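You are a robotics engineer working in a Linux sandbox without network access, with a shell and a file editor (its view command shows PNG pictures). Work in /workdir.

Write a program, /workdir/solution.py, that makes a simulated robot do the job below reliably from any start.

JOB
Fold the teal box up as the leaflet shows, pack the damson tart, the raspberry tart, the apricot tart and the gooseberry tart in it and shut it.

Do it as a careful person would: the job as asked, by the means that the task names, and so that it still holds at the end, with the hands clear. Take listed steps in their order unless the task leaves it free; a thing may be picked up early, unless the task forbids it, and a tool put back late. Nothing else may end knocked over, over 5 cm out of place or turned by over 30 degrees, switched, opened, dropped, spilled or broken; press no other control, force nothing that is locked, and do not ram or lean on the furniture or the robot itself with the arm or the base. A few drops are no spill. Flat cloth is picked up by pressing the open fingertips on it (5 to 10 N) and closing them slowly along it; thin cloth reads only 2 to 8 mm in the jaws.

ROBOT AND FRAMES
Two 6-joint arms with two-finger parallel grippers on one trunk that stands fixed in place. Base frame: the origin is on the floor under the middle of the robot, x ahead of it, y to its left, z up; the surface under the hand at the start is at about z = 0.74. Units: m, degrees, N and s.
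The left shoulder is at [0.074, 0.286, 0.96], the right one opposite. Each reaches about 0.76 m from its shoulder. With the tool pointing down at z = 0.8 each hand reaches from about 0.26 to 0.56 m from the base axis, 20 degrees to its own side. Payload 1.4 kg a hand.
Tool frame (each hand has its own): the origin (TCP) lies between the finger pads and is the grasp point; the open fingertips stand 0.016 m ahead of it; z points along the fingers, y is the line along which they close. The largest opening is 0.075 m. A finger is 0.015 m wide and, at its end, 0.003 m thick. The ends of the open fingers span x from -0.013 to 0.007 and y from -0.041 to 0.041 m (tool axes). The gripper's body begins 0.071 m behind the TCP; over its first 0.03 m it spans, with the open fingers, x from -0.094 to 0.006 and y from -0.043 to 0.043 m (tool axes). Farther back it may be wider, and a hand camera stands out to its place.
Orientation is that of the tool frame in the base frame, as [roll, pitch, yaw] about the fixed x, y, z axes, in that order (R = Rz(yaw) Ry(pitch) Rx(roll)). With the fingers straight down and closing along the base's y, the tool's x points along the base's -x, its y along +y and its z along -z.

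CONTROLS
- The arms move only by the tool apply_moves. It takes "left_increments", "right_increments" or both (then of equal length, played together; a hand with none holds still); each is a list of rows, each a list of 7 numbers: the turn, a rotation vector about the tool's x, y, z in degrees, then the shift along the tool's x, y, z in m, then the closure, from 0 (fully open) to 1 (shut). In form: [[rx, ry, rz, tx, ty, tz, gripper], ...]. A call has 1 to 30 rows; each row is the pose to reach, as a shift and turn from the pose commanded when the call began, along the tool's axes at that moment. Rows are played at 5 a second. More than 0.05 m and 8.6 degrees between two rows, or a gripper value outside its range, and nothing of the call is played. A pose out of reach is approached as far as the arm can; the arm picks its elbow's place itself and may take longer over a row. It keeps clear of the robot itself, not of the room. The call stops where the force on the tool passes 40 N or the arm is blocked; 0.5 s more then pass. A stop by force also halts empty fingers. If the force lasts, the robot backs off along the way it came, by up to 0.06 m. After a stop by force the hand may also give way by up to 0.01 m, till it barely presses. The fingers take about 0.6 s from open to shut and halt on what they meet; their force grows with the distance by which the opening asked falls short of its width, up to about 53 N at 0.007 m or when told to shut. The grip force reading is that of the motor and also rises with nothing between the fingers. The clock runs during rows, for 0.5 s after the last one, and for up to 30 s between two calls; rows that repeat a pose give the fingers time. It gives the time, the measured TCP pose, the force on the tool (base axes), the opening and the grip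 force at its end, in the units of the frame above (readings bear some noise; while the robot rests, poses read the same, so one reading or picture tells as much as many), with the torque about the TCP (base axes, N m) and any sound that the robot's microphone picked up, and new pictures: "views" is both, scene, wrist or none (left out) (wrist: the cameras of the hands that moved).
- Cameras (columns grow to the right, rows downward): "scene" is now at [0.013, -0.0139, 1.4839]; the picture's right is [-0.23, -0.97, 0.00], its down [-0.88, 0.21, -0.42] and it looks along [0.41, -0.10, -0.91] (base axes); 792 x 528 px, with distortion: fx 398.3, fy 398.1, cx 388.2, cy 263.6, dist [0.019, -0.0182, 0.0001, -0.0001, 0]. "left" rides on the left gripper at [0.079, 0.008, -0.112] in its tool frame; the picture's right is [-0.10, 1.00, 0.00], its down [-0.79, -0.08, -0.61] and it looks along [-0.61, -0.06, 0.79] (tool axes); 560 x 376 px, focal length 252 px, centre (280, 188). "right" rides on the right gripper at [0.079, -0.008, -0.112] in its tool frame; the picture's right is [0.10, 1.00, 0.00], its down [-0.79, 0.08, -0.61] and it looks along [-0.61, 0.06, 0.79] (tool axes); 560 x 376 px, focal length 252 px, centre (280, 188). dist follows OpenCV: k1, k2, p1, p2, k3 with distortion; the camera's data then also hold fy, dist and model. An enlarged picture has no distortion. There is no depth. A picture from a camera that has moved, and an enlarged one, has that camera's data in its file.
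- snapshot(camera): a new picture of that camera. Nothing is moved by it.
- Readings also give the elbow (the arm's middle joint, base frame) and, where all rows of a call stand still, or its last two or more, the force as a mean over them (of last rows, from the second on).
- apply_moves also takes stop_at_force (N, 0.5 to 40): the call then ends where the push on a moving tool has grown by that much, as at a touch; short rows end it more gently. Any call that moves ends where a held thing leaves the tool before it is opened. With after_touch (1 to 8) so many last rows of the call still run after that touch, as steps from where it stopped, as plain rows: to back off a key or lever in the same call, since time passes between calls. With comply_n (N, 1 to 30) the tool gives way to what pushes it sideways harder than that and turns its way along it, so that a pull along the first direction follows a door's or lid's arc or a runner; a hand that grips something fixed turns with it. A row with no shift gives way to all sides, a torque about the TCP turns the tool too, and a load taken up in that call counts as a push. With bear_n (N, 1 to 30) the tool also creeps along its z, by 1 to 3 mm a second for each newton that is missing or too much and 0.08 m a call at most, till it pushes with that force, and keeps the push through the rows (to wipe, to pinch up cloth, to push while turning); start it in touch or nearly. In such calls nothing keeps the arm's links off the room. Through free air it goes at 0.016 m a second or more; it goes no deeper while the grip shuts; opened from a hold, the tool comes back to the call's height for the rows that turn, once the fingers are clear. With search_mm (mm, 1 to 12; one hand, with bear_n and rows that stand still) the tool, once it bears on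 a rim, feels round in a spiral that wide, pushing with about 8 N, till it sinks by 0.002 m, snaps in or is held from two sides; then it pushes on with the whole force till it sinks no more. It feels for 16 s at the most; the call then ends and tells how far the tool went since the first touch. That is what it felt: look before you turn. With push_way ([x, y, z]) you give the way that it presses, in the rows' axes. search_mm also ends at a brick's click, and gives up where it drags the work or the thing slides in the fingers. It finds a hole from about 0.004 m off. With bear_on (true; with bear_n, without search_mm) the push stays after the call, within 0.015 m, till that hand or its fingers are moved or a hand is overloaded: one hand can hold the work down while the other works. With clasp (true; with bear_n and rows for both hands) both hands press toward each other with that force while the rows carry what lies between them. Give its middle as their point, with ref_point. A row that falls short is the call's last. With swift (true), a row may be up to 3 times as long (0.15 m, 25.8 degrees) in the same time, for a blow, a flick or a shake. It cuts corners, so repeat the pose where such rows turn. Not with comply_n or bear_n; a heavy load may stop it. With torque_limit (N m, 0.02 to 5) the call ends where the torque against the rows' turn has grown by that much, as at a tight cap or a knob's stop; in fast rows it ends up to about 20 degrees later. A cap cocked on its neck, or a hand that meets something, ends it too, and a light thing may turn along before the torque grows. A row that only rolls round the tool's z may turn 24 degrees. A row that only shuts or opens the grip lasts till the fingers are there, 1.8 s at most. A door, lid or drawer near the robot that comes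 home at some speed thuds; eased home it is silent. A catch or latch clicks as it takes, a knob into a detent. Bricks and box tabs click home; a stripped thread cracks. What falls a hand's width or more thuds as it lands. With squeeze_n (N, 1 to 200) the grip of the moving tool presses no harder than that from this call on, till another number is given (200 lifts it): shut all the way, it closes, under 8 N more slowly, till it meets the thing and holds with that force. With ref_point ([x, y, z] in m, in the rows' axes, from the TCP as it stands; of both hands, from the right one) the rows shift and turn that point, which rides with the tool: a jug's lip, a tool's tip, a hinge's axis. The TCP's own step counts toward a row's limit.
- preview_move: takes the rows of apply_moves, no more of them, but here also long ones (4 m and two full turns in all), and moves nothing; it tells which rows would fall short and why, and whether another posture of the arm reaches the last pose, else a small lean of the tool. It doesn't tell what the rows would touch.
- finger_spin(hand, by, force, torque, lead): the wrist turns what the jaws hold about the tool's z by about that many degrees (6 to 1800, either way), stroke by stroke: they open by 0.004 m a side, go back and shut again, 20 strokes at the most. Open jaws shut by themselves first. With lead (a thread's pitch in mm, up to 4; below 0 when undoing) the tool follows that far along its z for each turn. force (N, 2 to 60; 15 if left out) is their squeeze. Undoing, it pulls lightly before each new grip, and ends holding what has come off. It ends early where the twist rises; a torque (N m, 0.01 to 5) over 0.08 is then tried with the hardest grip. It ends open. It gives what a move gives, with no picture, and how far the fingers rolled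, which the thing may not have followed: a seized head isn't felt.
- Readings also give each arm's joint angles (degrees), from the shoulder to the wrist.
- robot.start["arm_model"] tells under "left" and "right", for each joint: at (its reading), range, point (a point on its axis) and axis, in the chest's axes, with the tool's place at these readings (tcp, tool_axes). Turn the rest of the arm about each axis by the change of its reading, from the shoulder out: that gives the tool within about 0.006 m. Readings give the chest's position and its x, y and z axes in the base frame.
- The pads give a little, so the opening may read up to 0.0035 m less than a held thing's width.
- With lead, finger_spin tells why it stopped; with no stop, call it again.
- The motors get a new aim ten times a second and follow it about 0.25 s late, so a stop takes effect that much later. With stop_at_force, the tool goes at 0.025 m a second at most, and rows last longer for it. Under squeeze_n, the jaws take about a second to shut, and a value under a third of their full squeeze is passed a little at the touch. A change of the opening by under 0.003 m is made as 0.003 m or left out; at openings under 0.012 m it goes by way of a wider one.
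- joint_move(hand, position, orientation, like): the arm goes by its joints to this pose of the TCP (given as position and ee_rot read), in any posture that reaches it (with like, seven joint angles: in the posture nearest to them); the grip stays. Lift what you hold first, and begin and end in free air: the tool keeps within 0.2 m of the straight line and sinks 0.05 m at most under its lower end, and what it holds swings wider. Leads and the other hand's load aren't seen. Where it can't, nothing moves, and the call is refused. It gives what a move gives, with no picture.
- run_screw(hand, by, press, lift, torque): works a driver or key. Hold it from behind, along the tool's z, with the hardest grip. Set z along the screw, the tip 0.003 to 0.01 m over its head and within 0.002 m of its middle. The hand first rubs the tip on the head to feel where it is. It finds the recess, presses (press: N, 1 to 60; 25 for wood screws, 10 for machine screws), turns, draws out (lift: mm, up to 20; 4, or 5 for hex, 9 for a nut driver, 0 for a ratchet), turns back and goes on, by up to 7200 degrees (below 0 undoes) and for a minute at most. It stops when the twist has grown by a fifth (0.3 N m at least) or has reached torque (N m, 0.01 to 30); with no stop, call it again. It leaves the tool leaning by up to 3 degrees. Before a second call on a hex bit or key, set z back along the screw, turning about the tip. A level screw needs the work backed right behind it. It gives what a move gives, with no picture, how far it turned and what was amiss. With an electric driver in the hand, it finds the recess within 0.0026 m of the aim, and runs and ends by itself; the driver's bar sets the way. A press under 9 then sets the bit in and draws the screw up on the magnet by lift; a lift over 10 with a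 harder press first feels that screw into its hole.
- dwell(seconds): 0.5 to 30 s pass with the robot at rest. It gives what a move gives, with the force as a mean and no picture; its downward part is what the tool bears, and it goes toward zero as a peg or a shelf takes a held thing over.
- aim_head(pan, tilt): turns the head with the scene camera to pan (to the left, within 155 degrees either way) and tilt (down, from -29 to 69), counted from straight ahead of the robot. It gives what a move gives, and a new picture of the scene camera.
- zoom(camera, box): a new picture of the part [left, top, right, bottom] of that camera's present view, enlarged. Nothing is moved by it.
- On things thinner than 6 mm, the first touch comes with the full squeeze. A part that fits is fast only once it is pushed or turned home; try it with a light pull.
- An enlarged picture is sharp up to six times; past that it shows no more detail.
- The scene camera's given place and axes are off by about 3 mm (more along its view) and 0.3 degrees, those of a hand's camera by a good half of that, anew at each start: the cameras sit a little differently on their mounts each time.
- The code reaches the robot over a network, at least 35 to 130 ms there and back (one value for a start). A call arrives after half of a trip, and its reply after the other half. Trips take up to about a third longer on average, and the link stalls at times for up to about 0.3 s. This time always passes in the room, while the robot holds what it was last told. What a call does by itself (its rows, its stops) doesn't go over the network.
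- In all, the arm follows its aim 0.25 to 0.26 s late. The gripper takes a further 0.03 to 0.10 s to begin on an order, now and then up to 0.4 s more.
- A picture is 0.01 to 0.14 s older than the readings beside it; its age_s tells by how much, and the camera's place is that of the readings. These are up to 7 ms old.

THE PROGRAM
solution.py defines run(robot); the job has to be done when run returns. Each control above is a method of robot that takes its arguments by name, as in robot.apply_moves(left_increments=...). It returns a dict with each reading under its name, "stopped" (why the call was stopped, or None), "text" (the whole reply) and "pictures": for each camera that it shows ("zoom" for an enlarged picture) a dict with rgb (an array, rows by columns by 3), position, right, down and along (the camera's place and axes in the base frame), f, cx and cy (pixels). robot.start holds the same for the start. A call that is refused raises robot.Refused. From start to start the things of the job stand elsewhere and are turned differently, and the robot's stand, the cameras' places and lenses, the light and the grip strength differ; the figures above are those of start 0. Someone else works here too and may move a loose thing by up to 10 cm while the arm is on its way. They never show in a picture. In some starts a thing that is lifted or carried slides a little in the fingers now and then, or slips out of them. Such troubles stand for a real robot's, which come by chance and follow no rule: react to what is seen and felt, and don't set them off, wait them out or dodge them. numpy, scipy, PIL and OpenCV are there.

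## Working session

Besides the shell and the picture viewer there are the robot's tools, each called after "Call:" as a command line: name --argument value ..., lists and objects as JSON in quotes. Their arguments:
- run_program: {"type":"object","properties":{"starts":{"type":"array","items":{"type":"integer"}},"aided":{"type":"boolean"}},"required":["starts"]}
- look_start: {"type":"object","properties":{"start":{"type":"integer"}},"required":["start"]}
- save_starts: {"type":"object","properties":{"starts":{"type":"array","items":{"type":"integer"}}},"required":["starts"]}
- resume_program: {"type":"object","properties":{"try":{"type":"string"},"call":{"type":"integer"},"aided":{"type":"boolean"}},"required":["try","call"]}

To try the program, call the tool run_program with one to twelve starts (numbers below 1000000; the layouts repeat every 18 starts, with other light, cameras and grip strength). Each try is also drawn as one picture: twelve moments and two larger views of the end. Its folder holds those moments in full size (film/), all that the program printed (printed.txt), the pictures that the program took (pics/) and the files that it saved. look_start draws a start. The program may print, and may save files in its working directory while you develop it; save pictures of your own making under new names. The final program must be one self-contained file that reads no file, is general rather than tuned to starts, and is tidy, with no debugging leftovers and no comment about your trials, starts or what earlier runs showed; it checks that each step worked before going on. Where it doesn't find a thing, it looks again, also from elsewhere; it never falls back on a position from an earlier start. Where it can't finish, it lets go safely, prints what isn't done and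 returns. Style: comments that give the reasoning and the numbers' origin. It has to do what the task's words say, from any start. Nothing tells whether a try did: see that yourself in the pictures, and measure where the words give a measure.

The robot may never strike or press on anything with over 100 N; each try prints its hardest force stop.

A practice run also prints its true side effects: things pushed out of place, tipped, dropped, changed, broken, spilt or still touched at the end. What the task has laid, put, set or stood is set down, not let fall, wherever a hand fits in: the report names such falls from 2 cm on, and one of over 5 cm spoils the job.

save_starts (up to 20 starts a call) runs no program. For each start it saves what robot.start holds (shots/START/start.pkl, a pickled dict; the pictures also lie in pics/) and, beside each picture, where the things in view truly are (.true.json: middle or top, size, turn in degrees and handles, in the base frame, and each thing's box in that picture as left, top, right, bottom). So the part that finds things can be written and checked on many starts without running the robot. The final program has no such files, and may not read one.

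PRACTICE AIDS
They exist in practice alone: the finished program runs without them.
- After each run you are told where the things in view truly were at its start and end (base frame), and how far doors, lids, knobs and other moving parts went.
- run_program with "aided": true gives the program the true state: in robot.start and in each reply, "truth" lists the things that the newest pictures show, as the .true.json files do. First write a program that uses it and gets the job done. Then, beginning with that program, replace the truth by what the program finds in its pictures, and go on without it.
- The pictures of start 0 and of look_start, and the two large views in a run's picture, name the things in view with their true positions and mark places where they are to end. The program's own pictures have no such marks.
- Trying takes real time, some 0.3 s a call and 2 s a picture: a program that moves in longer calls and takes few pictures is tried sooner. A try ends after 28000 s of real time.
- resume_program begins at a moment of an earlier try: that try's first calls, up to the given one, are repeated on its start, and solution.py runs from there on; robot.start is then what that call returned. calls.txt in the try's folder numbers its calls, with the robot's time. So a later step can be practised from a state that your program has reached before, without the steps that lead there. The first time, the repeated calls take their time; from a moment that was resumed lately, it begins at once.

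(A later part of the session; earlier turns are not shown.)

```bash
cd /workdir && cat sight.py
```

```text
# ---------------------------------------------------------------- pictures

def given_frame(picture):
    R = Rotation.from_matrix(np.stack([picture["right"], picture["down"], picture["along"]], 1)).as_matrix()
    return Frame(np.asarray(picture["position"]) * 1000, R)


class View:
    """An enlarged picture, which has no distortion, and the true place of its camera."""

    def __init__(self, picture, frame):
        self.frame, self.f, self.centre = frame, picture["f"], vec(picture["cx"], picture["cy"]) - 0.5
        self.rgb = cv2.GaussianBlur(picture["rgb"].astype(np.float32), (0, 0), 0.7)
        red, green, blue = self.rgb.transpose(2, 0, 1)
        # The card's faces have 2 to 2.5 times as much green as red, and about as much blue as green.
        # Its cut edges and the wood are more red than green, and the robot is grey.
        self.greener = green - red
        self.teal = np.clip(((green - red) / (green + red + 8) - 0.08) / 0.16, 0, 1)
        self.teal[(blue > 1.25 * green) | (blue < 0.6 * green)] = 0

    def project(self, points):
        local = self.frame.local(points)
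        return local[..., :2] / np.maximum(local[..., 2:], 1) * self.f + self.centre

    def at(self, image, points):
        """An image's values where a grid of points is seen; nan outside the picture."""
        pixels = self.project(points).astype(np.float32)
        return cv2.remap(image, pixels, None, cv2.INTER_LINEAR, borderValue=(np.nan,) * 4)

    def steps(self, image, points, normals, reach, fits):
        """How far along each normal, within reach, the image falls most steeply, and whether it does at all.

        fits(inner, outer) tells where the points to both sides of a step look as they should.
        """
        pixel = self.frame.local(points)[:, 2:] / self.f
        count = int(np.clip(np.median(reach / pixel), 1.5, 60) * 2)
        shifts = np.arange(-count - 5, count + 6) / 2 * pixel
        grid = points[:, None] + shifts[..., None] * normals[:, None]
        profile = np.nan_to_num(self.at(image, grid))
        fall = (profile[:, :-2] - profile[:, 2:])[:, 3:-3]
        before, peak, after = fall[:, :-2], fall[:, 1:-1], fall[:, 2:]
        good = fits(grid[:, :-10], grid[:, 10:]) & (peak >= before) & (peak >= after) & (peak > 2)
        rows, best = np.arange(len(points)), np.where(good, -np.abs(shifts[:, 5:-5]), -1e6).argmax(1)
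        before, peak, after = before[rows, best], peak[rows, best], after[rows, best]
        fine = np.clip((before - after) / (before - 2 * peak + after - 1e-6) / 4, -0.25, 0.25)
        return shifts[rows, best + 5] + fine * pixel[:, 0], good[rows, best], pixel[:, 0]


def across_sight(eye, points, tangents):
    normals = np.cross(points - eye, tangents)
    return normals / np.linalg.norm(normals, axis=1, keepdims=True)


def robust_step(slopes, offsets, noise, spread, drift):
    """The change that best explains the offsets, with no heed of outliers, and how sure of it one can be.

    The unknowns were expected within spread of a value from which they have come by drift already.
    """
    change = np.zeros(len(spread))
    for _ in range(6):
        weights = 1 / (noise ** 2 + (offsets - slopes @ change) ** 2)
        certainty = slopes.T @ (slopes * weights[:, None]) + np.diag(spread ** -2.0)
        change = np.linalg.solve(certainty, slopes.T @ (weights * offsets) - drift / spread ** 2)
    return change, certainty


# ---------------------------------------------------------------- the box in a picture

def make_chart():
    """The flat blank at four cells to the mm, each with its panel's number."""
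    chart = np.zeros((2200, 1120), np.uint8)
    for number, panel in enumerate(PANELS.values(), 1):
        cv2.fillPoly(chart, [np.int32((np.array(panel[3]) + (140, 200)) * 4)], number)
    return chart


def make_rims():
    """For each panel, points on the outlines of both its faces, and the outline's direction there."""
    rims = {}
    for name, (_, _, _, outline) in PANELS.items():
        corners, rows = np.array(outline, float), []
        for a, b in zip(corners, np.roll(corners, -1, 0)):
            count = int(np.linalg.norm(b - a) / 5)
            rows += [(*a + (b - a) * (i + 1) / (count + 1), z, *unit(b - a), 0)
                     for i in range(count) for z in (CARD / 2, -CARD / 2)]
        rims[name] = np.hsplit(np.array(rows), 2)
    return rims


CHART, RIMS = make_chart(), make_rims()


def shows_teal(eye, frames, points):
    """Whether the first thing in each line of sight is a face of the card, not a cut edge or the room."""
    nearest, teal = np.full(len(points), np.inf), np.zeros(len(points), bool)
    for number, frame in enumerate(frames.values(), 1):
        origin = frame.local(eye)
        rays = frame.local(points) - origin
        depths = (np.sign(origin[2]) * vec(1, 0, -1)[:, None] * CARD / 2 - origin[2]) / (rays[:, 2] + 1e-9)
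        columns, rows = (np.clip((origin[i] + depths * rays[:, i] + (140, 200)[i]) * 4, 0, CHART.shape[1 - i] - 1)
                         for i in (0, 1))
        cells = CHART[rows.astype(int), columns.astype(int)]
        met = cells == number
        depth = np.where(met, depths, np.inf).min(0)
        first = depth < nearest
        nearest[first], teal[first] = depth[first], cells[0, first] > 0
    return teal


def teal_borders(eye, box, angles, names=PANELS):
    """Where teal should end in a picture: points, normals away from the teal, and the panels that they are on."""
    frames = {name: box * frame for name, frame in panel_frames(angles).items()}
    points = np.vstack([frames[name](RIMS[name][0]) for name in names])
    normals = across_sight(eye, points, np.vstack([RIMS[name][1] @ frames[name].R.T for name in names]))
    owners = np.concatenate([[name] * len(RIMS[name][0]) for name in names])
    probes = points + vec(-1.6, -0.5, 0.5, 1.6)[:, None, None] * normals
    teal = shows_teal(eye, frames, probes.reshape(-1, 3)).reshape(4, -1)
    border = (teal[0] == teal[1]) & (teal[1] != teal[2]) & (teal[2] == teal[3])
    return points[border], (normals * np.where(teal[0], 1, -1)[:, None])[border], owners[border]


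def border_score(view, box, angles, names=PANELS):
    """For each border that some panels should show: one if it is there, zero if not."""
    points, normals, _ = teal_borders(view.frame.p, box, angles, names)
    if not len(points):
        return np.zeros(0)
    teal = view.at(view.teal, points[:, None] + vec(-1.5, 1.5)[:, None] * normals[:, None])
    return np.maximum(teal[:, 0] - teal[:, 1], 0)[np.isfinite(teal).all(1)]


def fit_box(view, box, angles, reaches, spread, loose=(), names=PANELS):
    """Bring the borders of some panels onto those in the picture, looking ever less far for them.

    The box may shift and turn by spread (six values), and the loose panels may turn. Gives the
    box, the angles and the certainty of the six values.
    """
    angles, spread = dict(angles), np.append(spread, [3.0] * len(loose))
    drift, certainty = np.zeros(len(spread)), np.diag(spread ** -2.0)
    for reach in reaches:
        points, normals, owners = teal_borders(view.frame.p, box, angles, names)
        seen = np.isfinite(view.at(view.teal, points[:, None])[:, 0])
        if seen.sum() < 20:
            break
        offsets, found, pixel = view.steps(
            view.greener, points[seen], normals[seen], reach,
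            lambda inner, outer: (view.at(view.teal, inner) > 0.7) & (view.at(view.teal, outer) < 0.5))
        offsets += 0.4 * pixel  # the blur lets the brighter ground eat into the teal
        points, normals, owners = (values[seen][found] for values in (points, normals, owners))
        slopes, frames = [normals, np.radians(np.cross(points - box.p, normals))], panel_frames(angles)
        for name in loose:
            crease = box * frames[name] * crease_frame(name)
            moved = np.isin(owners, family(name))
            slopes.append(np.radians(np.cross(points - crease.p, normals) @ crease.R[:, 1:2]) * moved[:, None])
        change, certainty = robust_step(np.hstack(slopes), offsets[found], np.hypot(pixel[found] / 2, reach / 4), spread, drift)
        box, drift = Frame(box.p + change[:3], turn(change[3:6]) @ box.R), drift + change
        angles.update({name: angles[name] + by for name, by in zip(loose, change[6:])})
    return box, angles, certainty[:6, :6]


def scan_angle(view, box, angles, name, low, high):
    """The angle of one panel at which its borders, and those of what hangs on it, are best seen."""
    return max(np.arange(low, high + 1, 2.0),
               key=lambda angle: (border_score(view, box, {**angles, name: angle}, family(name)) - 0.4).sum())


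def blobs(mask, least):
    """The outlines, as (column, row), of a mask's patches that have so many cells at least."""
    outlines = cv2.findContours(np.uint8(mask), cv2.RETR_EXTERNAL, cv2.CHAIN_APPROX_NONE)[0]
    return [outline[:, 0] for outline in outlines if cv2.contourArea(outline) >= least]


def grown(mask, cells):
    return cv2.dilate(np.uint8(mask), cv2.getStructuringElement(cv2.MORPH_ELLIPSE, (2 * cells + 1,) * 2)) > 0


class TableMap:
    """A picture of the head's, laid out on the table in cells of 4 mm."""

    CELL, CORNER = 4.0, vec(60, -760)

    def __init__(self, view):
        self.eye = view.frame.p
        rows, columns = np.mgrid[:220, :440]
        self.points = np.dstack([rows * self.CELL + self.CORNER[0], columns * self.CELL + self.CORNER[1], 0 * rows + TABLE])
        self.teal = np.nan_to_num(view.at(view.teal, self.points))
        self.colour = np.log(np.nan_to_num(view.at(view.rgb, self.points)) + 4)

    def cells(self, points):
        """The (column, row) at which the camera sees points."""
        flat = self.eye + (points - self.eye) * (self.eye[2] - TABLE) / (self.eye[2] - points[:, 2:])
        return ((flat[:, :2] - self.CORNER) / self.CELL)[:, ::-1]

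    def cover(self, box, angles):
        cover = np.zeros(self.teal.shape, np.uint8)
        for name, frame in panel_frames(angles).items():
            corners = (box * frame)([(x, y, 0) for x, y in PANELS[name][3]])
            cv2.fillPoly(cover, [np.int32(self.cells(corners) * 16)], 1, shift=4)
        return cover

    def teal_patch(self):
        """The cells of the largest patch of teal; the cut edges don't part it."""
        patches = blobs(grown(self.teal > 0.5, 2), 600)
        if not patches:
            raise Failed("the box is not to be seen")
        return cv2.fillPoly(np.zeros(self.teal.shape, np.uint8), [max(patches, key=cv2.contourArea)], 1) > 0

    def find_box(self, angles, yaws):
        """The place and turn at which the box would cover the most teal and the least else."""
        middle, found = self.points[self.teal_patch()].mean(0), []
        image, offset = np.pad(self.teal - 0.4, 60), card_points(angles).mean(0) * (1, 1, 0)
        for yaw in yaws:
            box = level(*middle, yaw) * Frame(-offset)
            cover = self.cover(box, angles)
            left, top, width, height = cv2.boundingRect(cover)
            window = image[top + 25:top + height + 95, left + 25:left + width + 95]
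            scores = cv2.matchTemplate(window, np.float32(cover[top:top + height, left:left + width]), cv2.TM_CCORR)
            _, score, _, (column, row) = cv2.minMaxLoc(scores)
            found.append((score, box + vec(row - 35, column - 35, 0) * self.CELL))
        return max(found, key=lambda entry: entry[0])[1]

    def astray(self, box, angles, signs):
        """How much teal, in square mm, there is beside the box and the signs. An arm may hide teal, but it adds none."""
        known = self.cover(box, angles)
        for outline in signs:
            cv2.fillPoly(known, [np.int32(self.cells(outline))], 1)
        return ((self.teal > 0.8) & grown(self.cover(box, angles), 30) & ~grown(known, 1)).sum() * self.CELL ** 2

    def survey(self, box, angles):
        """The table's near and far corner, and the outlines of the dark boards and of the white signs on it."""
        cover, x = self.cover(box, angles) > 0, self.points[..., 0]
        red, green, blue = self.colour.transpose(2, 0, 1)
        beside = grown(cover, 12) & ~grown(cover, 4)
        # Light and colour cast are told by the wood beside the box. The wall beyond arm's reach is much like it.
        warmth, light = (red - blue) / np.median((red - blue)[beside]), green - np.median(green[beside])
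        wood = (warmth > 0.5) & (warmth < 1.7) & (light > -0.55) & (x < 740)
        labels = cv2.connectedComponents(np.uint8(~grown(~(wood | grown(cover, 2)), 2)))[1]
        top = self.points[labels == np.bincount(labels[cover]).argmax()]
        near, far = np.percentile(top, 0.2, 0) - 8, np.percentile(top, 99.8, 0) + 8
        free = (self.points[..., 1] > near[1] + 12) & (self.points[..., 1] < far[1] - 12) & ~grown(cover, 3)
        # The robot is grey, and with its arms parked it shows only at the table's near edge.
        dark = free & (x > near[0] + 12) & (light < -0.7) & (warmth > 1)
        white = free & (x > 400) & (x < 860) & (warmth < 0.42) & (light > -0.1)
        boards, signs = ([self.points[tuple(cv2.convexHull(outline)[:, 0].T[::-1])] for outline in blobs(mask, 600)]
                         for mask in (dark, white))
        return near, far, boards, signs


def sight_box(view, box, angles, unsure):
    """The box near where it was, with the angles of some panels unsure within (low, high). Gives a score as well."""
    level_only = vec(30, 30, 0.01, 0.001, 0.001, 10)
    box = TableMap(view).find_box(angles, box.yaw + np.arange(-32, 33, 4))
    sure = [name for name in PANELS if not any(hangs_on(name, other) for other in unsure)]
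    box, angles, _ = fit_box(view, box, angles, (10, 6, 4, 2), level_only, names=sure)
    for name, span in unsure.items():
        angles[name] = scan_angle(view, box, angles, name, *span)
    # A bent crease goes on creeping for a while, and the panels push one another.
    loose = [name for name in PANELS if name in unsure or (name not in ("top", "inner") and angles.get(name, 0) > 5)]
    box, angles, _ = fit_box(view, box, angles, (3, 2, 1.5), level_only, loose)
    scores = border_score(view, box, angles)
    return scores.sum() / max(len(scores), 50), box, angles


# Each filling's colour as log(red / green), log(green / blue) and log(red), and the pastry's.
FILLINGS = {"damson": (0.85, 0.05, 3.95), "raspberry": (1.7, 0.2, 5.1), "apricot": (0.63, 1.25, 5.4),
            "gooseberry": (-0.05, 1.3, 4.85)}
PASTRY = (0.25, 0.55, 5.25)


def find_tart(view, name, middle, reach, cell):
    """Where a tart stands within reach of a place at that height, and how well it fits, up to one.

    From above it is a ring of pastry round the filling, which lies 15 mm up and has a pastry star on it.
    """
    count, half = int((reach + 27) / cell), int(27 / cell)
    offsets = np.mgrid[-count:count + 1, -count:count + 1, :1].transpose(1, 2, 3, 0)[:, :, 0] * cell
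    red, green, blue = np.log(np.nan_to_num(view.at(view.rgb, middle + 15 * EZ + offsets)) + 12).transpose(2, 0, 1)
    colours, radius = np.dstack([red - green, green - blue, red]), np.hypot(*np.mgrid[-half:half + 1, -half:half + 1]) * cell

    def share(colour, spread, where):
        like = np.exp(-(((colours - colour) / spread) ** 2).sum(2) / 2)
        return np.maximum(cv2.filter2D(np.float32(like), -1, np.float32(where / where.sum())), 0)

    scores = np.cbrt(share(FILLINGS[name], (0.33, 0.36, 0.5), (radius > 8) & (radius < 21))
                     * share(PASTRY, (0.2, 0.35, 0.5), (radius > 21) & (radius < 26))
                     * np.minimum(2 * share(PASTRY, (0.3, 0.4, 0.6), radius < 6), 1))
    best = np.unravel_index(scores.argmax(), scores.shape)
    return middle + offsets[best], scores[best]


class Head:
    """The scene camera. It stays as it is aimed, so that its one error can be taken out of all pictures."""

    def __init__(self, rig):
        self.rig, self.error, self.picture = rig, Frame(), None

    def aim(self, pan=10, tilt=60):
        self.rig.take(self.rig.robot.aim_head(pan=pan, tilt=tilt))
        self.picture = self.rig.reply["pictures"]["scene"]

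    def view(self, points=None, margin=15):
        """A new picture of some points and so many mm round them, or of all there is."""
        size = vec(*self.picture["rgb"].shape[1::-1])
        low, span = vec(0, 0), size
        if points is not None:
            local = (given_frame(self.picture) * self.error).local(points)
            pixels = local[:, :2] / local[:, 2:] * self.picture["f"] + (self.picture["cx"], self.picture["cy"])
            border = 2 * margin * self.picture["f"] / local[:, 2].min()
            span = size * np.clip(((np.ptp(pixels, axis=0) + border) / size).max(), 1 / 6, 1)
            low = np.clip((pixels.min(0) + pixels.max(0) - span) / 2, 0, size - span)
        picture = self.rig.zoom("scene", low, low + span)
        return View(picture, given_frame(picture) * self.error)

    def level(self, box):
        """Take out the camera's error, from the flat blank: it lies level on the table. Gives its true place."""
        view = self.view(box(card_points({})))
        seen = fit_box(view, box, {}, (6, 3, 2, 2), vec(30, 30, 5, 0.4, 0.4, 10))[0]
        sight = seen.p - view.frame.p
        box = level(*(seen.p + sight * (TABLE - seen.p[2]) / sight[2]), seen.yaw)
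        self.error = self.error * view.frame.inverse() * box * seen.inverse() * view.frame
        return box


# ---------------------------------------------------------------- the hands' cameras

def make_finger_edges():
    """Points on the edges that the open fingers show the camera, and directions with the finger to their left."""
    rows = []
    for a, b, count in (((6, 2.1, 12.5), (6, 6.63, -13.11), 14), ((6, 8.2, -16.8), (6, 21.99, -50), 16),
                        ((-32.1, 0, -20), (-8.66, 0, 14), 16), ((6, 0.64, 16), (6, 0.8, 16), 3)):
        for side in (1, -1):
            start, end = ((vec(*corner) + EY * FULL_OPENING / 2) * (1, side, 1) for corner in (a, b))
            rows += [(*point, *unit(start - end) * side) for point in np.linspace(start, end, count)]
    return np.hsplit(np.array(rows), 2)


FINGER_EDGES = make_finger_edges()


def camera_mount(pictures, given):
    """A hand camera's place in the tool's frame, from where it sees the open fingers.

    They are dark and stay in place, so in the mean of some pictures they stand out against whatever was behind.
    """
    view = View({**pictures[0], "rgb": np.mean([picture["rgb"] for picture in pictures], 0)}, given)
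    dark, (points, tangents), drift = -view.rgb.mean(2), FINGER_EDGES, np.zeros(3)
    for reach in (6, 4, 2, 1, 1):
        normals = across_sight(view.frame.p, points, tangents)
        offsets, found, pixel = view.steps(dark, points, normals, reach,
                                           lambda inner, outer: view.at(dark, inner) > view.at(dark, outer) + 20)
        change = robust_step(-normals[found], offsets[found], np.hypot(pixel[found] / 2, reach / 6), np.full(3, 3.0), drift)[0]
        view.frame, drift = view.frame + change, drift + change
    return view.frame


def hand_shadow(view, mount, opening):
    """The pixels of a hand camera's picture that the hand itself may fill."""
    height, width = view.teal.shape
    rows, columns = np.mgrid[2:height:4, 2:width:4]
    rays = np.dstack([(np.dstack([columns, rows]) - view.centre) / view.f, np.ones(rows.shape)]).reshape(-1, 3)
    gap = np.min([hand_gap(mount(rays * depth), opening) for depth in range(60, 165, 4)], 0)
    return cv2.resize(np.float32(gap.reshape(rows.shape)), (width, height)) < 3.5


def sight_blank(view, box):
    """The flat blank in a hand camera's picture, though the camera may be turned by some degrees more than supposed."""
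    points, normals, _ = teal_borders(view.frame.p, box, {})
    probes = (points[::3] + vec(-15, -5, 5, 15)[:, None, None] * normals[::3]) - view.frame.p
    turns = [view.frame.R @ turn(angles) @ view.frame.R.T for angles in np.mgrid[-9:10:1.5, -9:10:1.5, -6:7:3].reshape(3, -1).T]
    scores = [np.nansum((view.at(view.teal, probes @ R.T + view.frame.p) - 0.5) * vec(1, 1, -1, -1)[:, None]) for R in turns]
    R = turns[int(np.argmax(scores))]
    return fit_box(view, Frame(view.frame.p + R @ (box.p - view.frame.p), R @ box.R), {}, (12, 8, 5, 3, 2, 2), vec(30, 30, 15, 4, 4, 4))[::2]


VIEW_NOISE = vec(0.5, 0.5, 0.4, 0.12, 0.12, 0.12)


def difference(a, b):
    """The shift and the turn that take pose b to pose a."""
    return np.append(a.p - b.p, rotvec(a.R @ b.R.T))


def fit_arm(arm, shots, box):
    """Set an arm's errors and its camera's mount from shots (angles read, picture) of the blank.

    Gives the number of shots that agree with them.
    """
    q, picture = shots[0]
    arm.mount = camera_mount([picture for _, picture in shots], forward(arm.side, q)[0].inverse() * given_frame(picture))
    views = [View(picture, None) for _, picture in shots]
    hidden = hand_shadow(views[0], arm.mount, FULL_OPENING)
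    for _ in range(2):
        sightings = []
        for (q, _), view in zip(shots, views):
            view.frame, view.teal[hidden] = arm.true(q) * arm.mount, np.nan
            seen, certainty = sight_blank(view, box)
            # The joints' friction puts each pose off a little, which counts the more the farther the blank is.
            lever = np.eye(6)
            lever[:3, 3:] = np.radians(np.cross(np.eye(3), seen.p - arm.true(q).p)).T
            doubt = 4 * np.linalg.inv(certainty) + lever @ np.diag(VIEW_NOISE ** 2) @ lever.T
            sightings.append((q, arm.true(q).inverse() * seen, np.linalg.inv(np.linalg.cholesky(doubt))))

        def misfits(error):
            arm.correct(error)
            return np.array([weight @ difference(arm.true(q) * seen, box) for q, seen, weight in sightings])

        for loss in ("soft_l1", "cauchy"):
            arm.correct(least_squares(lambda error: np.append(misfits(error), (error - USUAL_ERROR) / ERROR_SPREAD),
                                      arm.error, loss=loss, f_scale=2).x)
    return int((np.abs(misfits(arm.error)).max(1) < 4.5).sum())
```

```bash
cd /workdir && cat paths.py
```

```text
# ---------------------------------------------------------------- paths of the hands, in the box's frame

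FRONT_PANELS = ("front", "top", "inner", "fearL", "fearR")
DOWN = axes(-EZ, -EX)


class Paths:
    """The paths by which a hand could do one thing, each as (cost, ways), and the panels that it has to touch."""

    def __init__(self, hands, paths, angles, touched):
        self.hands, self.card = hands, card_points(angles, touched)
        # The hand keeps the same room to the box wherever that lies.
        rooms = [min(hand_gap(way.tool.local(way.box(self.card)), way.opening).min() for way in ways) for _, ways in paths]
        kept = [index for index, room in enumerate(rooms) if room > 0]
        self.costs, self.rooms = vec(*(paths[index][0] for index in kept)), vec(*(rooms[index] for index in kept))
        self.ways = [paths[index][1] for index in kept]
        self.stack = Frame([[way.tool.p for way in ways] for ways in self.ways],
                           np.array([[way.tool.R for way in ways] for ways in self.ways]))

    def best(self, rig, box, things, least, other=None):
        """(merit, arm, ways) for the path that best keeps off the joints' stops and all else, if one has the least room."""
        best = None
        for arm in [getattr(rig, hand) for hand in self.hands if self.ways]:
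            rooms = np.minimum(np.minimum(arm.margin(Way(box * self.stack)).min(1), self.rooms + least), 8)
            for index in np.argsort(self.costs - rooms):
                room, ways = rooms[index], []
                for way in self.ways[index]:
                    if room < least or (best and room - self.costs[index] <= best[0]):
                        break
                    way = way.on(box)
                    room = min(room, arm.margin(way), rig.clearance(arm, way.tool, way.opening, things, other),
                               cdist(forearm(arm.side, arm.joints(Way(way.tool))), way.box(self.card)).min() - FOREARM_RADIUS)
                    ways.append(way)
                else:
                    if room >= least and not (best and room - self.costs[index] <= best[0]):
                        best = room - self.costs[index], arm, ways
        return best


def hold(point, heading, flip, pitch=0.0):
    """A grip on the faces of the card, in the flat blank's axes: where the fingers end and which way they point.

    With pitch the hand leans toward its camera's side, in the card's plane.
    """
    z = vec(cos(heading), sin(heading), 0)
    return placed((*point, 0), axes(z, flip * cross(EZ, z)) @ turn(-pitch * EY), TIP)


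def leaning(lean, pitch, flip=1):
    """The fingers close along the box's y; the hand leans to the front by lean, and to its camera's side by pitch."""
    return turn(lean * EX) @ axes(-EZ, -flip * EX) @ turn(-pitch * EY)


def backed_off(way, distance, opening):
    return Way(way.tool + -distance * way.tool.R[:, 2], opening, box=way.box)


def places_on(name):
    """Where along its crease a panel may be taken, each with its cost."""
    middle, span = {"side": (0, 60), "wing": (228, 30), "flap": (0, 40)}[name[:4]]
    return (0, middle), (1, middle - span), (1, middle + span)


def pinching(name, angles):
    """Raise a panel that lies on the table, far enough for a finger to get under it.

    One finger presses on the card inside the crease, the other squeezes the panel's edge, and the hand
    rolls about the first. The forces stay within the hand, so neither the light blank nor the soft arm
    has to take them. The edge creeps off the fingertip within seconds, so it is one quick stroke.
    """
    inset, first, end = 13.0, -3.0, 43.0  # rolled back at first, so that the outer finger reaches the table
    press = 28.0  # at a friction of 0.6 the inner finger then bears the squeeze
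    length, parent = reach_of(name), PANELS[name][0]

    def chord(angle):
        """From the inner fingertip to the lower corner of the edge: how far out and how far up."""
        return inset + length * cos(angle) + CARD / 2 * sin(angle), length * sin(angle) - CARD / 2 * (1 + cos(angle))

    out, up = chord(max(angles[name], 0))
    on_pad = max(up * cos(first) - out * sin(first), 0)
    stroke = []
    for out, up in map(chord, np.linspace(max(angles[name], 0), end, 9)):
        width = np.sqrt(out ** 2 + up ** 2 - on_pad ** 2)
        stroke.append((atan2(up, out) - atan2(on_pad, width), width))
    (_, width), (last, narrow) = stroke[0], stroke[-1]
    wide = min(width + 12, FULL_OPENING)

    def path(along, finger):
        crease = panel_frame(parent, angles) * crease_frame(name, along)

        def way(roll, width, opening, press=0.0, lift=0.0):
            at = fingertip(finger, width)
            R = turn(roll * EY) @ axes(-EZ, finger * EY)
            return Way(crease * placed((inset, 0, CARD / 2 + lift), R, at), opening, -press * EZ, at)

        return [way(first, wide, wide, lift=12), way(first, wide, wide, lift=-1),
                way(first, wide, wide, press), way(first, width, width - 2, press),
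                *[way(roll, w, w, press) for roll, w in stroke[1:]],
                way(last, narrow + 14, narrow + 14, 8), way(last, narrow + 14, narrow + 14, lift=-1),
                way(last / 2, narrow + 14, narrow + 14, lift=45)]

    return Paths(("left", "right"), [(cost, path(along, finger)) for cost, along in places_on(name) for finger in (1, -1)],
                 angles, family(name) + [parent])


def edge_grips(name, angles):
    """Grips (cost, hold, angle) over a panel's outer edge. The panel comes to that angle as the fingers close."""
    start, length, grips = angles[name], reach_of(name), []
    aloft = PANELS[name][0] == "lid"
    choice = (0, 10, 20) if name == "flap" else (25, 40, 55, 62, 70, 80) if aloft else (55, 62, 70, 80)
    for angle in sorted({max(start, angle) for angle in choice}):
        if angle - start > 56:  # with a friction of 0.6 the fingers would squeeze the panel out
            continue
        depth = 20 if aloft else min(25, (length * sin(start) - 3) / sin(angle))
        for cost, along in places_on(name):
            crease = crease_frame(name, along)
            grips += [(cost + (angle - start) / 12 + abs(pitch) / 12,
                       hold(crease((depth - length, 0, 0))[:2], crease.yaw, flip, pitch), angle)
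                      for flip in (1, -1) for pitch in ((-35, -20, 0, 20, 35) if aloft else (0, 25))]
    return grips


def ear_grips(name, angles):
    """Grips on an ear from above. The fingers widen to one side, and have to stay clear of the side wall."""
    across, along, grips = (1 if name[-1] == "R" else -1), (1 if name[0] == "b" else -1), []
    for flip in (1, -1):
        outward = hold((0, 0), 90 + 90 * across, flip).R[1, 0] * along < 0
        point = (across * (SIDE_EDGE - 24), along * (EAR_CREASE + (28 if outward else 42)))
        grips += [((not outward) + pitch / 8, hold(point, 90 + 90 * across, flip, pitch), angles[name])
                  for pitch in ((0, 15) if outward else (0,))]
    return grips


def bending(name, angles, hands=("left", "right"), press=5.0):
    """Take a panel by its faces and turn it about its crease, while the table keeps the rest from turning.

    It springs back by four tenths, so it goes as far as its neighbours allow. A lid that stands up is laid on
    the table meanwhile, by rocking the box.
    """
    start, end = angles[name], {"side": 134, "fear": 150, "bear": 150, "wing": 148, "flap": 148}[name[:4]]
    rest, crease = max(start, KEPT * end), crease_frame(name)
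    rock = angles["back"] + angles["lid"] if PANELS[name][0] == "lid" else 0

    def panel(angle):
        return panel_frame(name, {**angles, name: angle})

    def path(grip, angle):
        def way(angle, rock=0.0, press=0.0, opening=0.0):
            return Way(rocked(rock) * panel(angle) * grip, opening, -press * EZ, box=rocked(rock))

        # The panel lies aslant between the open fingers, its edge on the outer pad.
        edge = crease((-reach_of(name), crease.local(grip(TIP))[1], 0))
        depth = min(np.linalg.norm(edge - grip(TIP)), 30)
        opening = depth * abs(np.tan(np.radians(angle - start))) + 24
        shift = panel(start)(edge) - panel(angle)(edge) + panel(angle).R[:, 2] * (opening / 2 - 12)
        around, off = Way(way(angle).tool + shift, opening), way(rest, opening=40.0)
        upright, first = max(angle, 80), 0 if rock else press / 2
        return ([backed_off(around, depth + 15, opening), around, Way(around.tool, opening - 16),
                 way(angle, 0, first), way(upright, 0, first)]
                + [way(upright, t * rock, t * press / 3) for t in (0.25, 0.5, 0.75, 1)]
                + [way(a, rock, press) for a in np.linspace(upright, end, 7)[1:]]
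                + [way(a, rock) for a in np.linspace(end, rest, 5)[1:]]
                + [way(rest, t * rock) for t in (0.67, 0.33, 0) if rock]
                + [off, backed_off(off, depth + 15, 40.0)])

    grips = ear_grips(name, angles) if "ear" in name else edge_grips(name, angles)
    return Paths(hands, [(cost, path(grip, angle)) for cost, grip, angle in grips], angles, family(name))


def carrying(angles, poses):
    """Grip a wall from above and bring the box through some (pose, press): the double front wall, or else a side."""
    if angles["front"] > 80:
        touched = FRONT_PANELS
        grips = [(abs(along) / 20 + abs(pitch) / 12, placed((along, 3.3 - END_CREASE, 17), leaning(0, pitch, flip), TIP))
                 for along in (-30, 0, 30) for flip in (1, -1) for pitch in (-30, -15, 0, 15, 30, 45)]
    else:
        touched = [name for name in ("sideL", "sideR") if angles[name] > 45]
        grips = [(abs(along) / 30 + abs(pitch) / 12,
                  panel_frame(name, angles) * hold(crease_frame(name, along)((25 - WALL, 0, 0))[:2], crease_frame(name).yaw, flip, pitch))
                 for name in touched for along in (-30, 10, 50) for flip in (1, -1) for pitch in (-20, 0, 20, 35)]

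    def path(grip):
        ways = [Way(box * grip, 0, -press * EZ, box=box) for box, press in [(Frame(), 0)] + poses]
        last = ways[-1].box
        return [Way(grip + 45 * EZ, 36), Way(grip, 36), *ways, Way(last * grip, 36, box=last), Way(last * grip + 45 * EZ, 36, box=last)]

    return Paths(("left", "right"), [(cost, path(grip)) for cost, grip in grips], angles, touched)


def tipping(angles):
    """Stand the tray on the back wall and set it down again: the table does the bending, and the lid comes up."""
    top = 82
    return carrying(angles, [(rocked(a), 1 + 7 * a / top) for a in np.linspace(0, top, 13)]
                    + [(rocked(a), max(a - 35, 0) / 6) for a in np.linspace(top, 0, 13)[1:]])


def holding(angles):
    """Grip a side wall, and tip the blank about its far end so that a finger fits under the near one."""
    tipped = rocked(6.5, FLAP_EDGE)

    def path(name, along, flip, pitch):
        grip = hold(crease_frame(name, along)((25 - WALL, 0, 0))[:2], crease_frame(name).yaw, flip, pitch)
        at, upright = panel_frame(name, angles) * grip, panel_frame(name, {name: 90}) * grip
        return [Way(at + 45 * EZ, 30), Way(at, 30), Way(upright, 0, -5 * EZ), Way(tipped * upright, 0, box=tipped)]

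    # The hand leans to the back, out of the other one's way.
    return Paths(("left",), [(cost + extra, path("sideL", 60, flip, pitch)) for cost, flip, pitch in HOLDS for extra in (0,)],
                 angles, ["sideL"])


HOLDS = [(0, f, 35 if hold((0, 0), 0, f).R[1, 0] > 0 else -20) for f in (1, -1)]


def rolling(angles):
    """Lift the front wall against the ears, wipe the inner wall over them, and squeeze it to the front wall.

    The front wall has to stand upright before the inner wall meets the ears, or it drags them along.
    """
    def path(pitch):
        def way(y, z, lean, opening, push=0.0, press=0.0):
            at = fingertip(1, opening)
            return Way(placed((0, y, z), leaning(lean, pitch), at), opening, (0, push, -press), at)

        return [way(*point) for point in (
            (-215, 40, 40, 0), (-205, 16, 40, 0), (-164, 16, 40, 0),
            (-164, 50, 40, 0, 0, -1), (-148, 70, 40, 0, 1, -1), (-120, 76, 40, 0, 2), (-90, 80, 35, 45, 3),
            (-70, 79, 35, 45, 4, 2), (-55, 69, 35, 45, 4, 4), (-46, 50, 17, 45, 3, 5), (-44, 33, 0, 45, 2, 5),
            (-50, 19, 0, 38, 1, 3), (-60, 8, 0, 28, 0, 1), (-74, 8, 0, 14), (-66, 68, 0, 40))]

    return Paths(("right",), [(pitch / 10, path(pitch)) for pitch in (0, 15, 25, 35)], angles, FRONT_PANELS + ("base", "sideL", "sideR"))


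def pressing(angles, force, leans=(15, 25), hands=("right",)):
    """The shut fingertips bear on the top of the double wall."""
    def path(lean, pitch):
        corner = vec(5 * np.sign(pitch), 0, 16)
        return [Way(placed((0, 4 - END_CREASE, z), leaning(lean, pitch), corner), 0, -press * EZ, corner)
                for z, press in ((80, 0), (56, 0), (51, force))]

    return Paths(hands, [((leans[-1] - lean) / 5 + pitch / 12, path(lean, pitch)) for lean in leans for pitch in (0, 15, 30)],
                 angles, FRONT_PANELS)


def guarding(angles):
    """The fingers straddle the double wall: they keep the box from sliding, and the lid's flap slides down the inner one."""
    def path(lean, pitch):
        at = fingertip(-1, 17)
        return [Way(placed((0, y, z), leaning(lean, pitch), at), 17, -press * EZ, at)
                for y, z, press in ((-100, 70, 0), (-92, 42, 0), (-89, 37, 3))]

    return Paths(("right",), [((lean - 30) / 5 + pitch / 12, path(lean, pitch)) for lean in (30, 35) for pitch in (0, 15, 30)],
                 angles, FRONT_PANELS)


def closing(angles):
    """A finger pushes the lid over from behind. The back wall's crease is the softer, so that wall comes up first."""
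    first = angles["back"], angles["lid"]

    def path(flip, pitch):
        def way(back, lid, along, lean, up=0.0, off=0.0, press=0.0):
            at = vec(5 * np.sign(pitch) * (not up), -flip * (2.2 + up / 6), 16 - up)
            point = panel_frame("lid", {"back": back, "lid": lid})((0, LID_CREASE + along, -CARD / 2 - off))
            return Way(placed(point, leaning(-lean, pitch, flip), at), 0, -press * EZ, at)

        return [way(*first, 195, 50, 20, 10), way(*first, 166, 50, 20), way(max(55, first[0]), max(3, first[1]), 164, 50, 20),
                way(75, max(6, first[1]), 164, 45, 20), way(88, max(8, first[1]), 140, 38), way(90, 18, 130, 25), way(90, 32, 118, 12),
                way(90, 45, 106, 5), way(90, 55, 98, 0), way(90, 65, 90, 0), way(90, 73, 85, 0), way(90, 78, 85, 0),
                way(90, 82, 85, 0, press=3), way(90, 89, 100, 0, press=3), way(90, 89, 120, 0, press=10),
                way(90, 89, 120, 0, off=4), way(90, 89, 120, 0, off=50)]

    return Paths(("left",), [(abs(pitch) / 12, path(flip, pitch)) for flip in (1, -1) for pitch in (0, 15, 30, -15)],
                 angles, family("back"))
```

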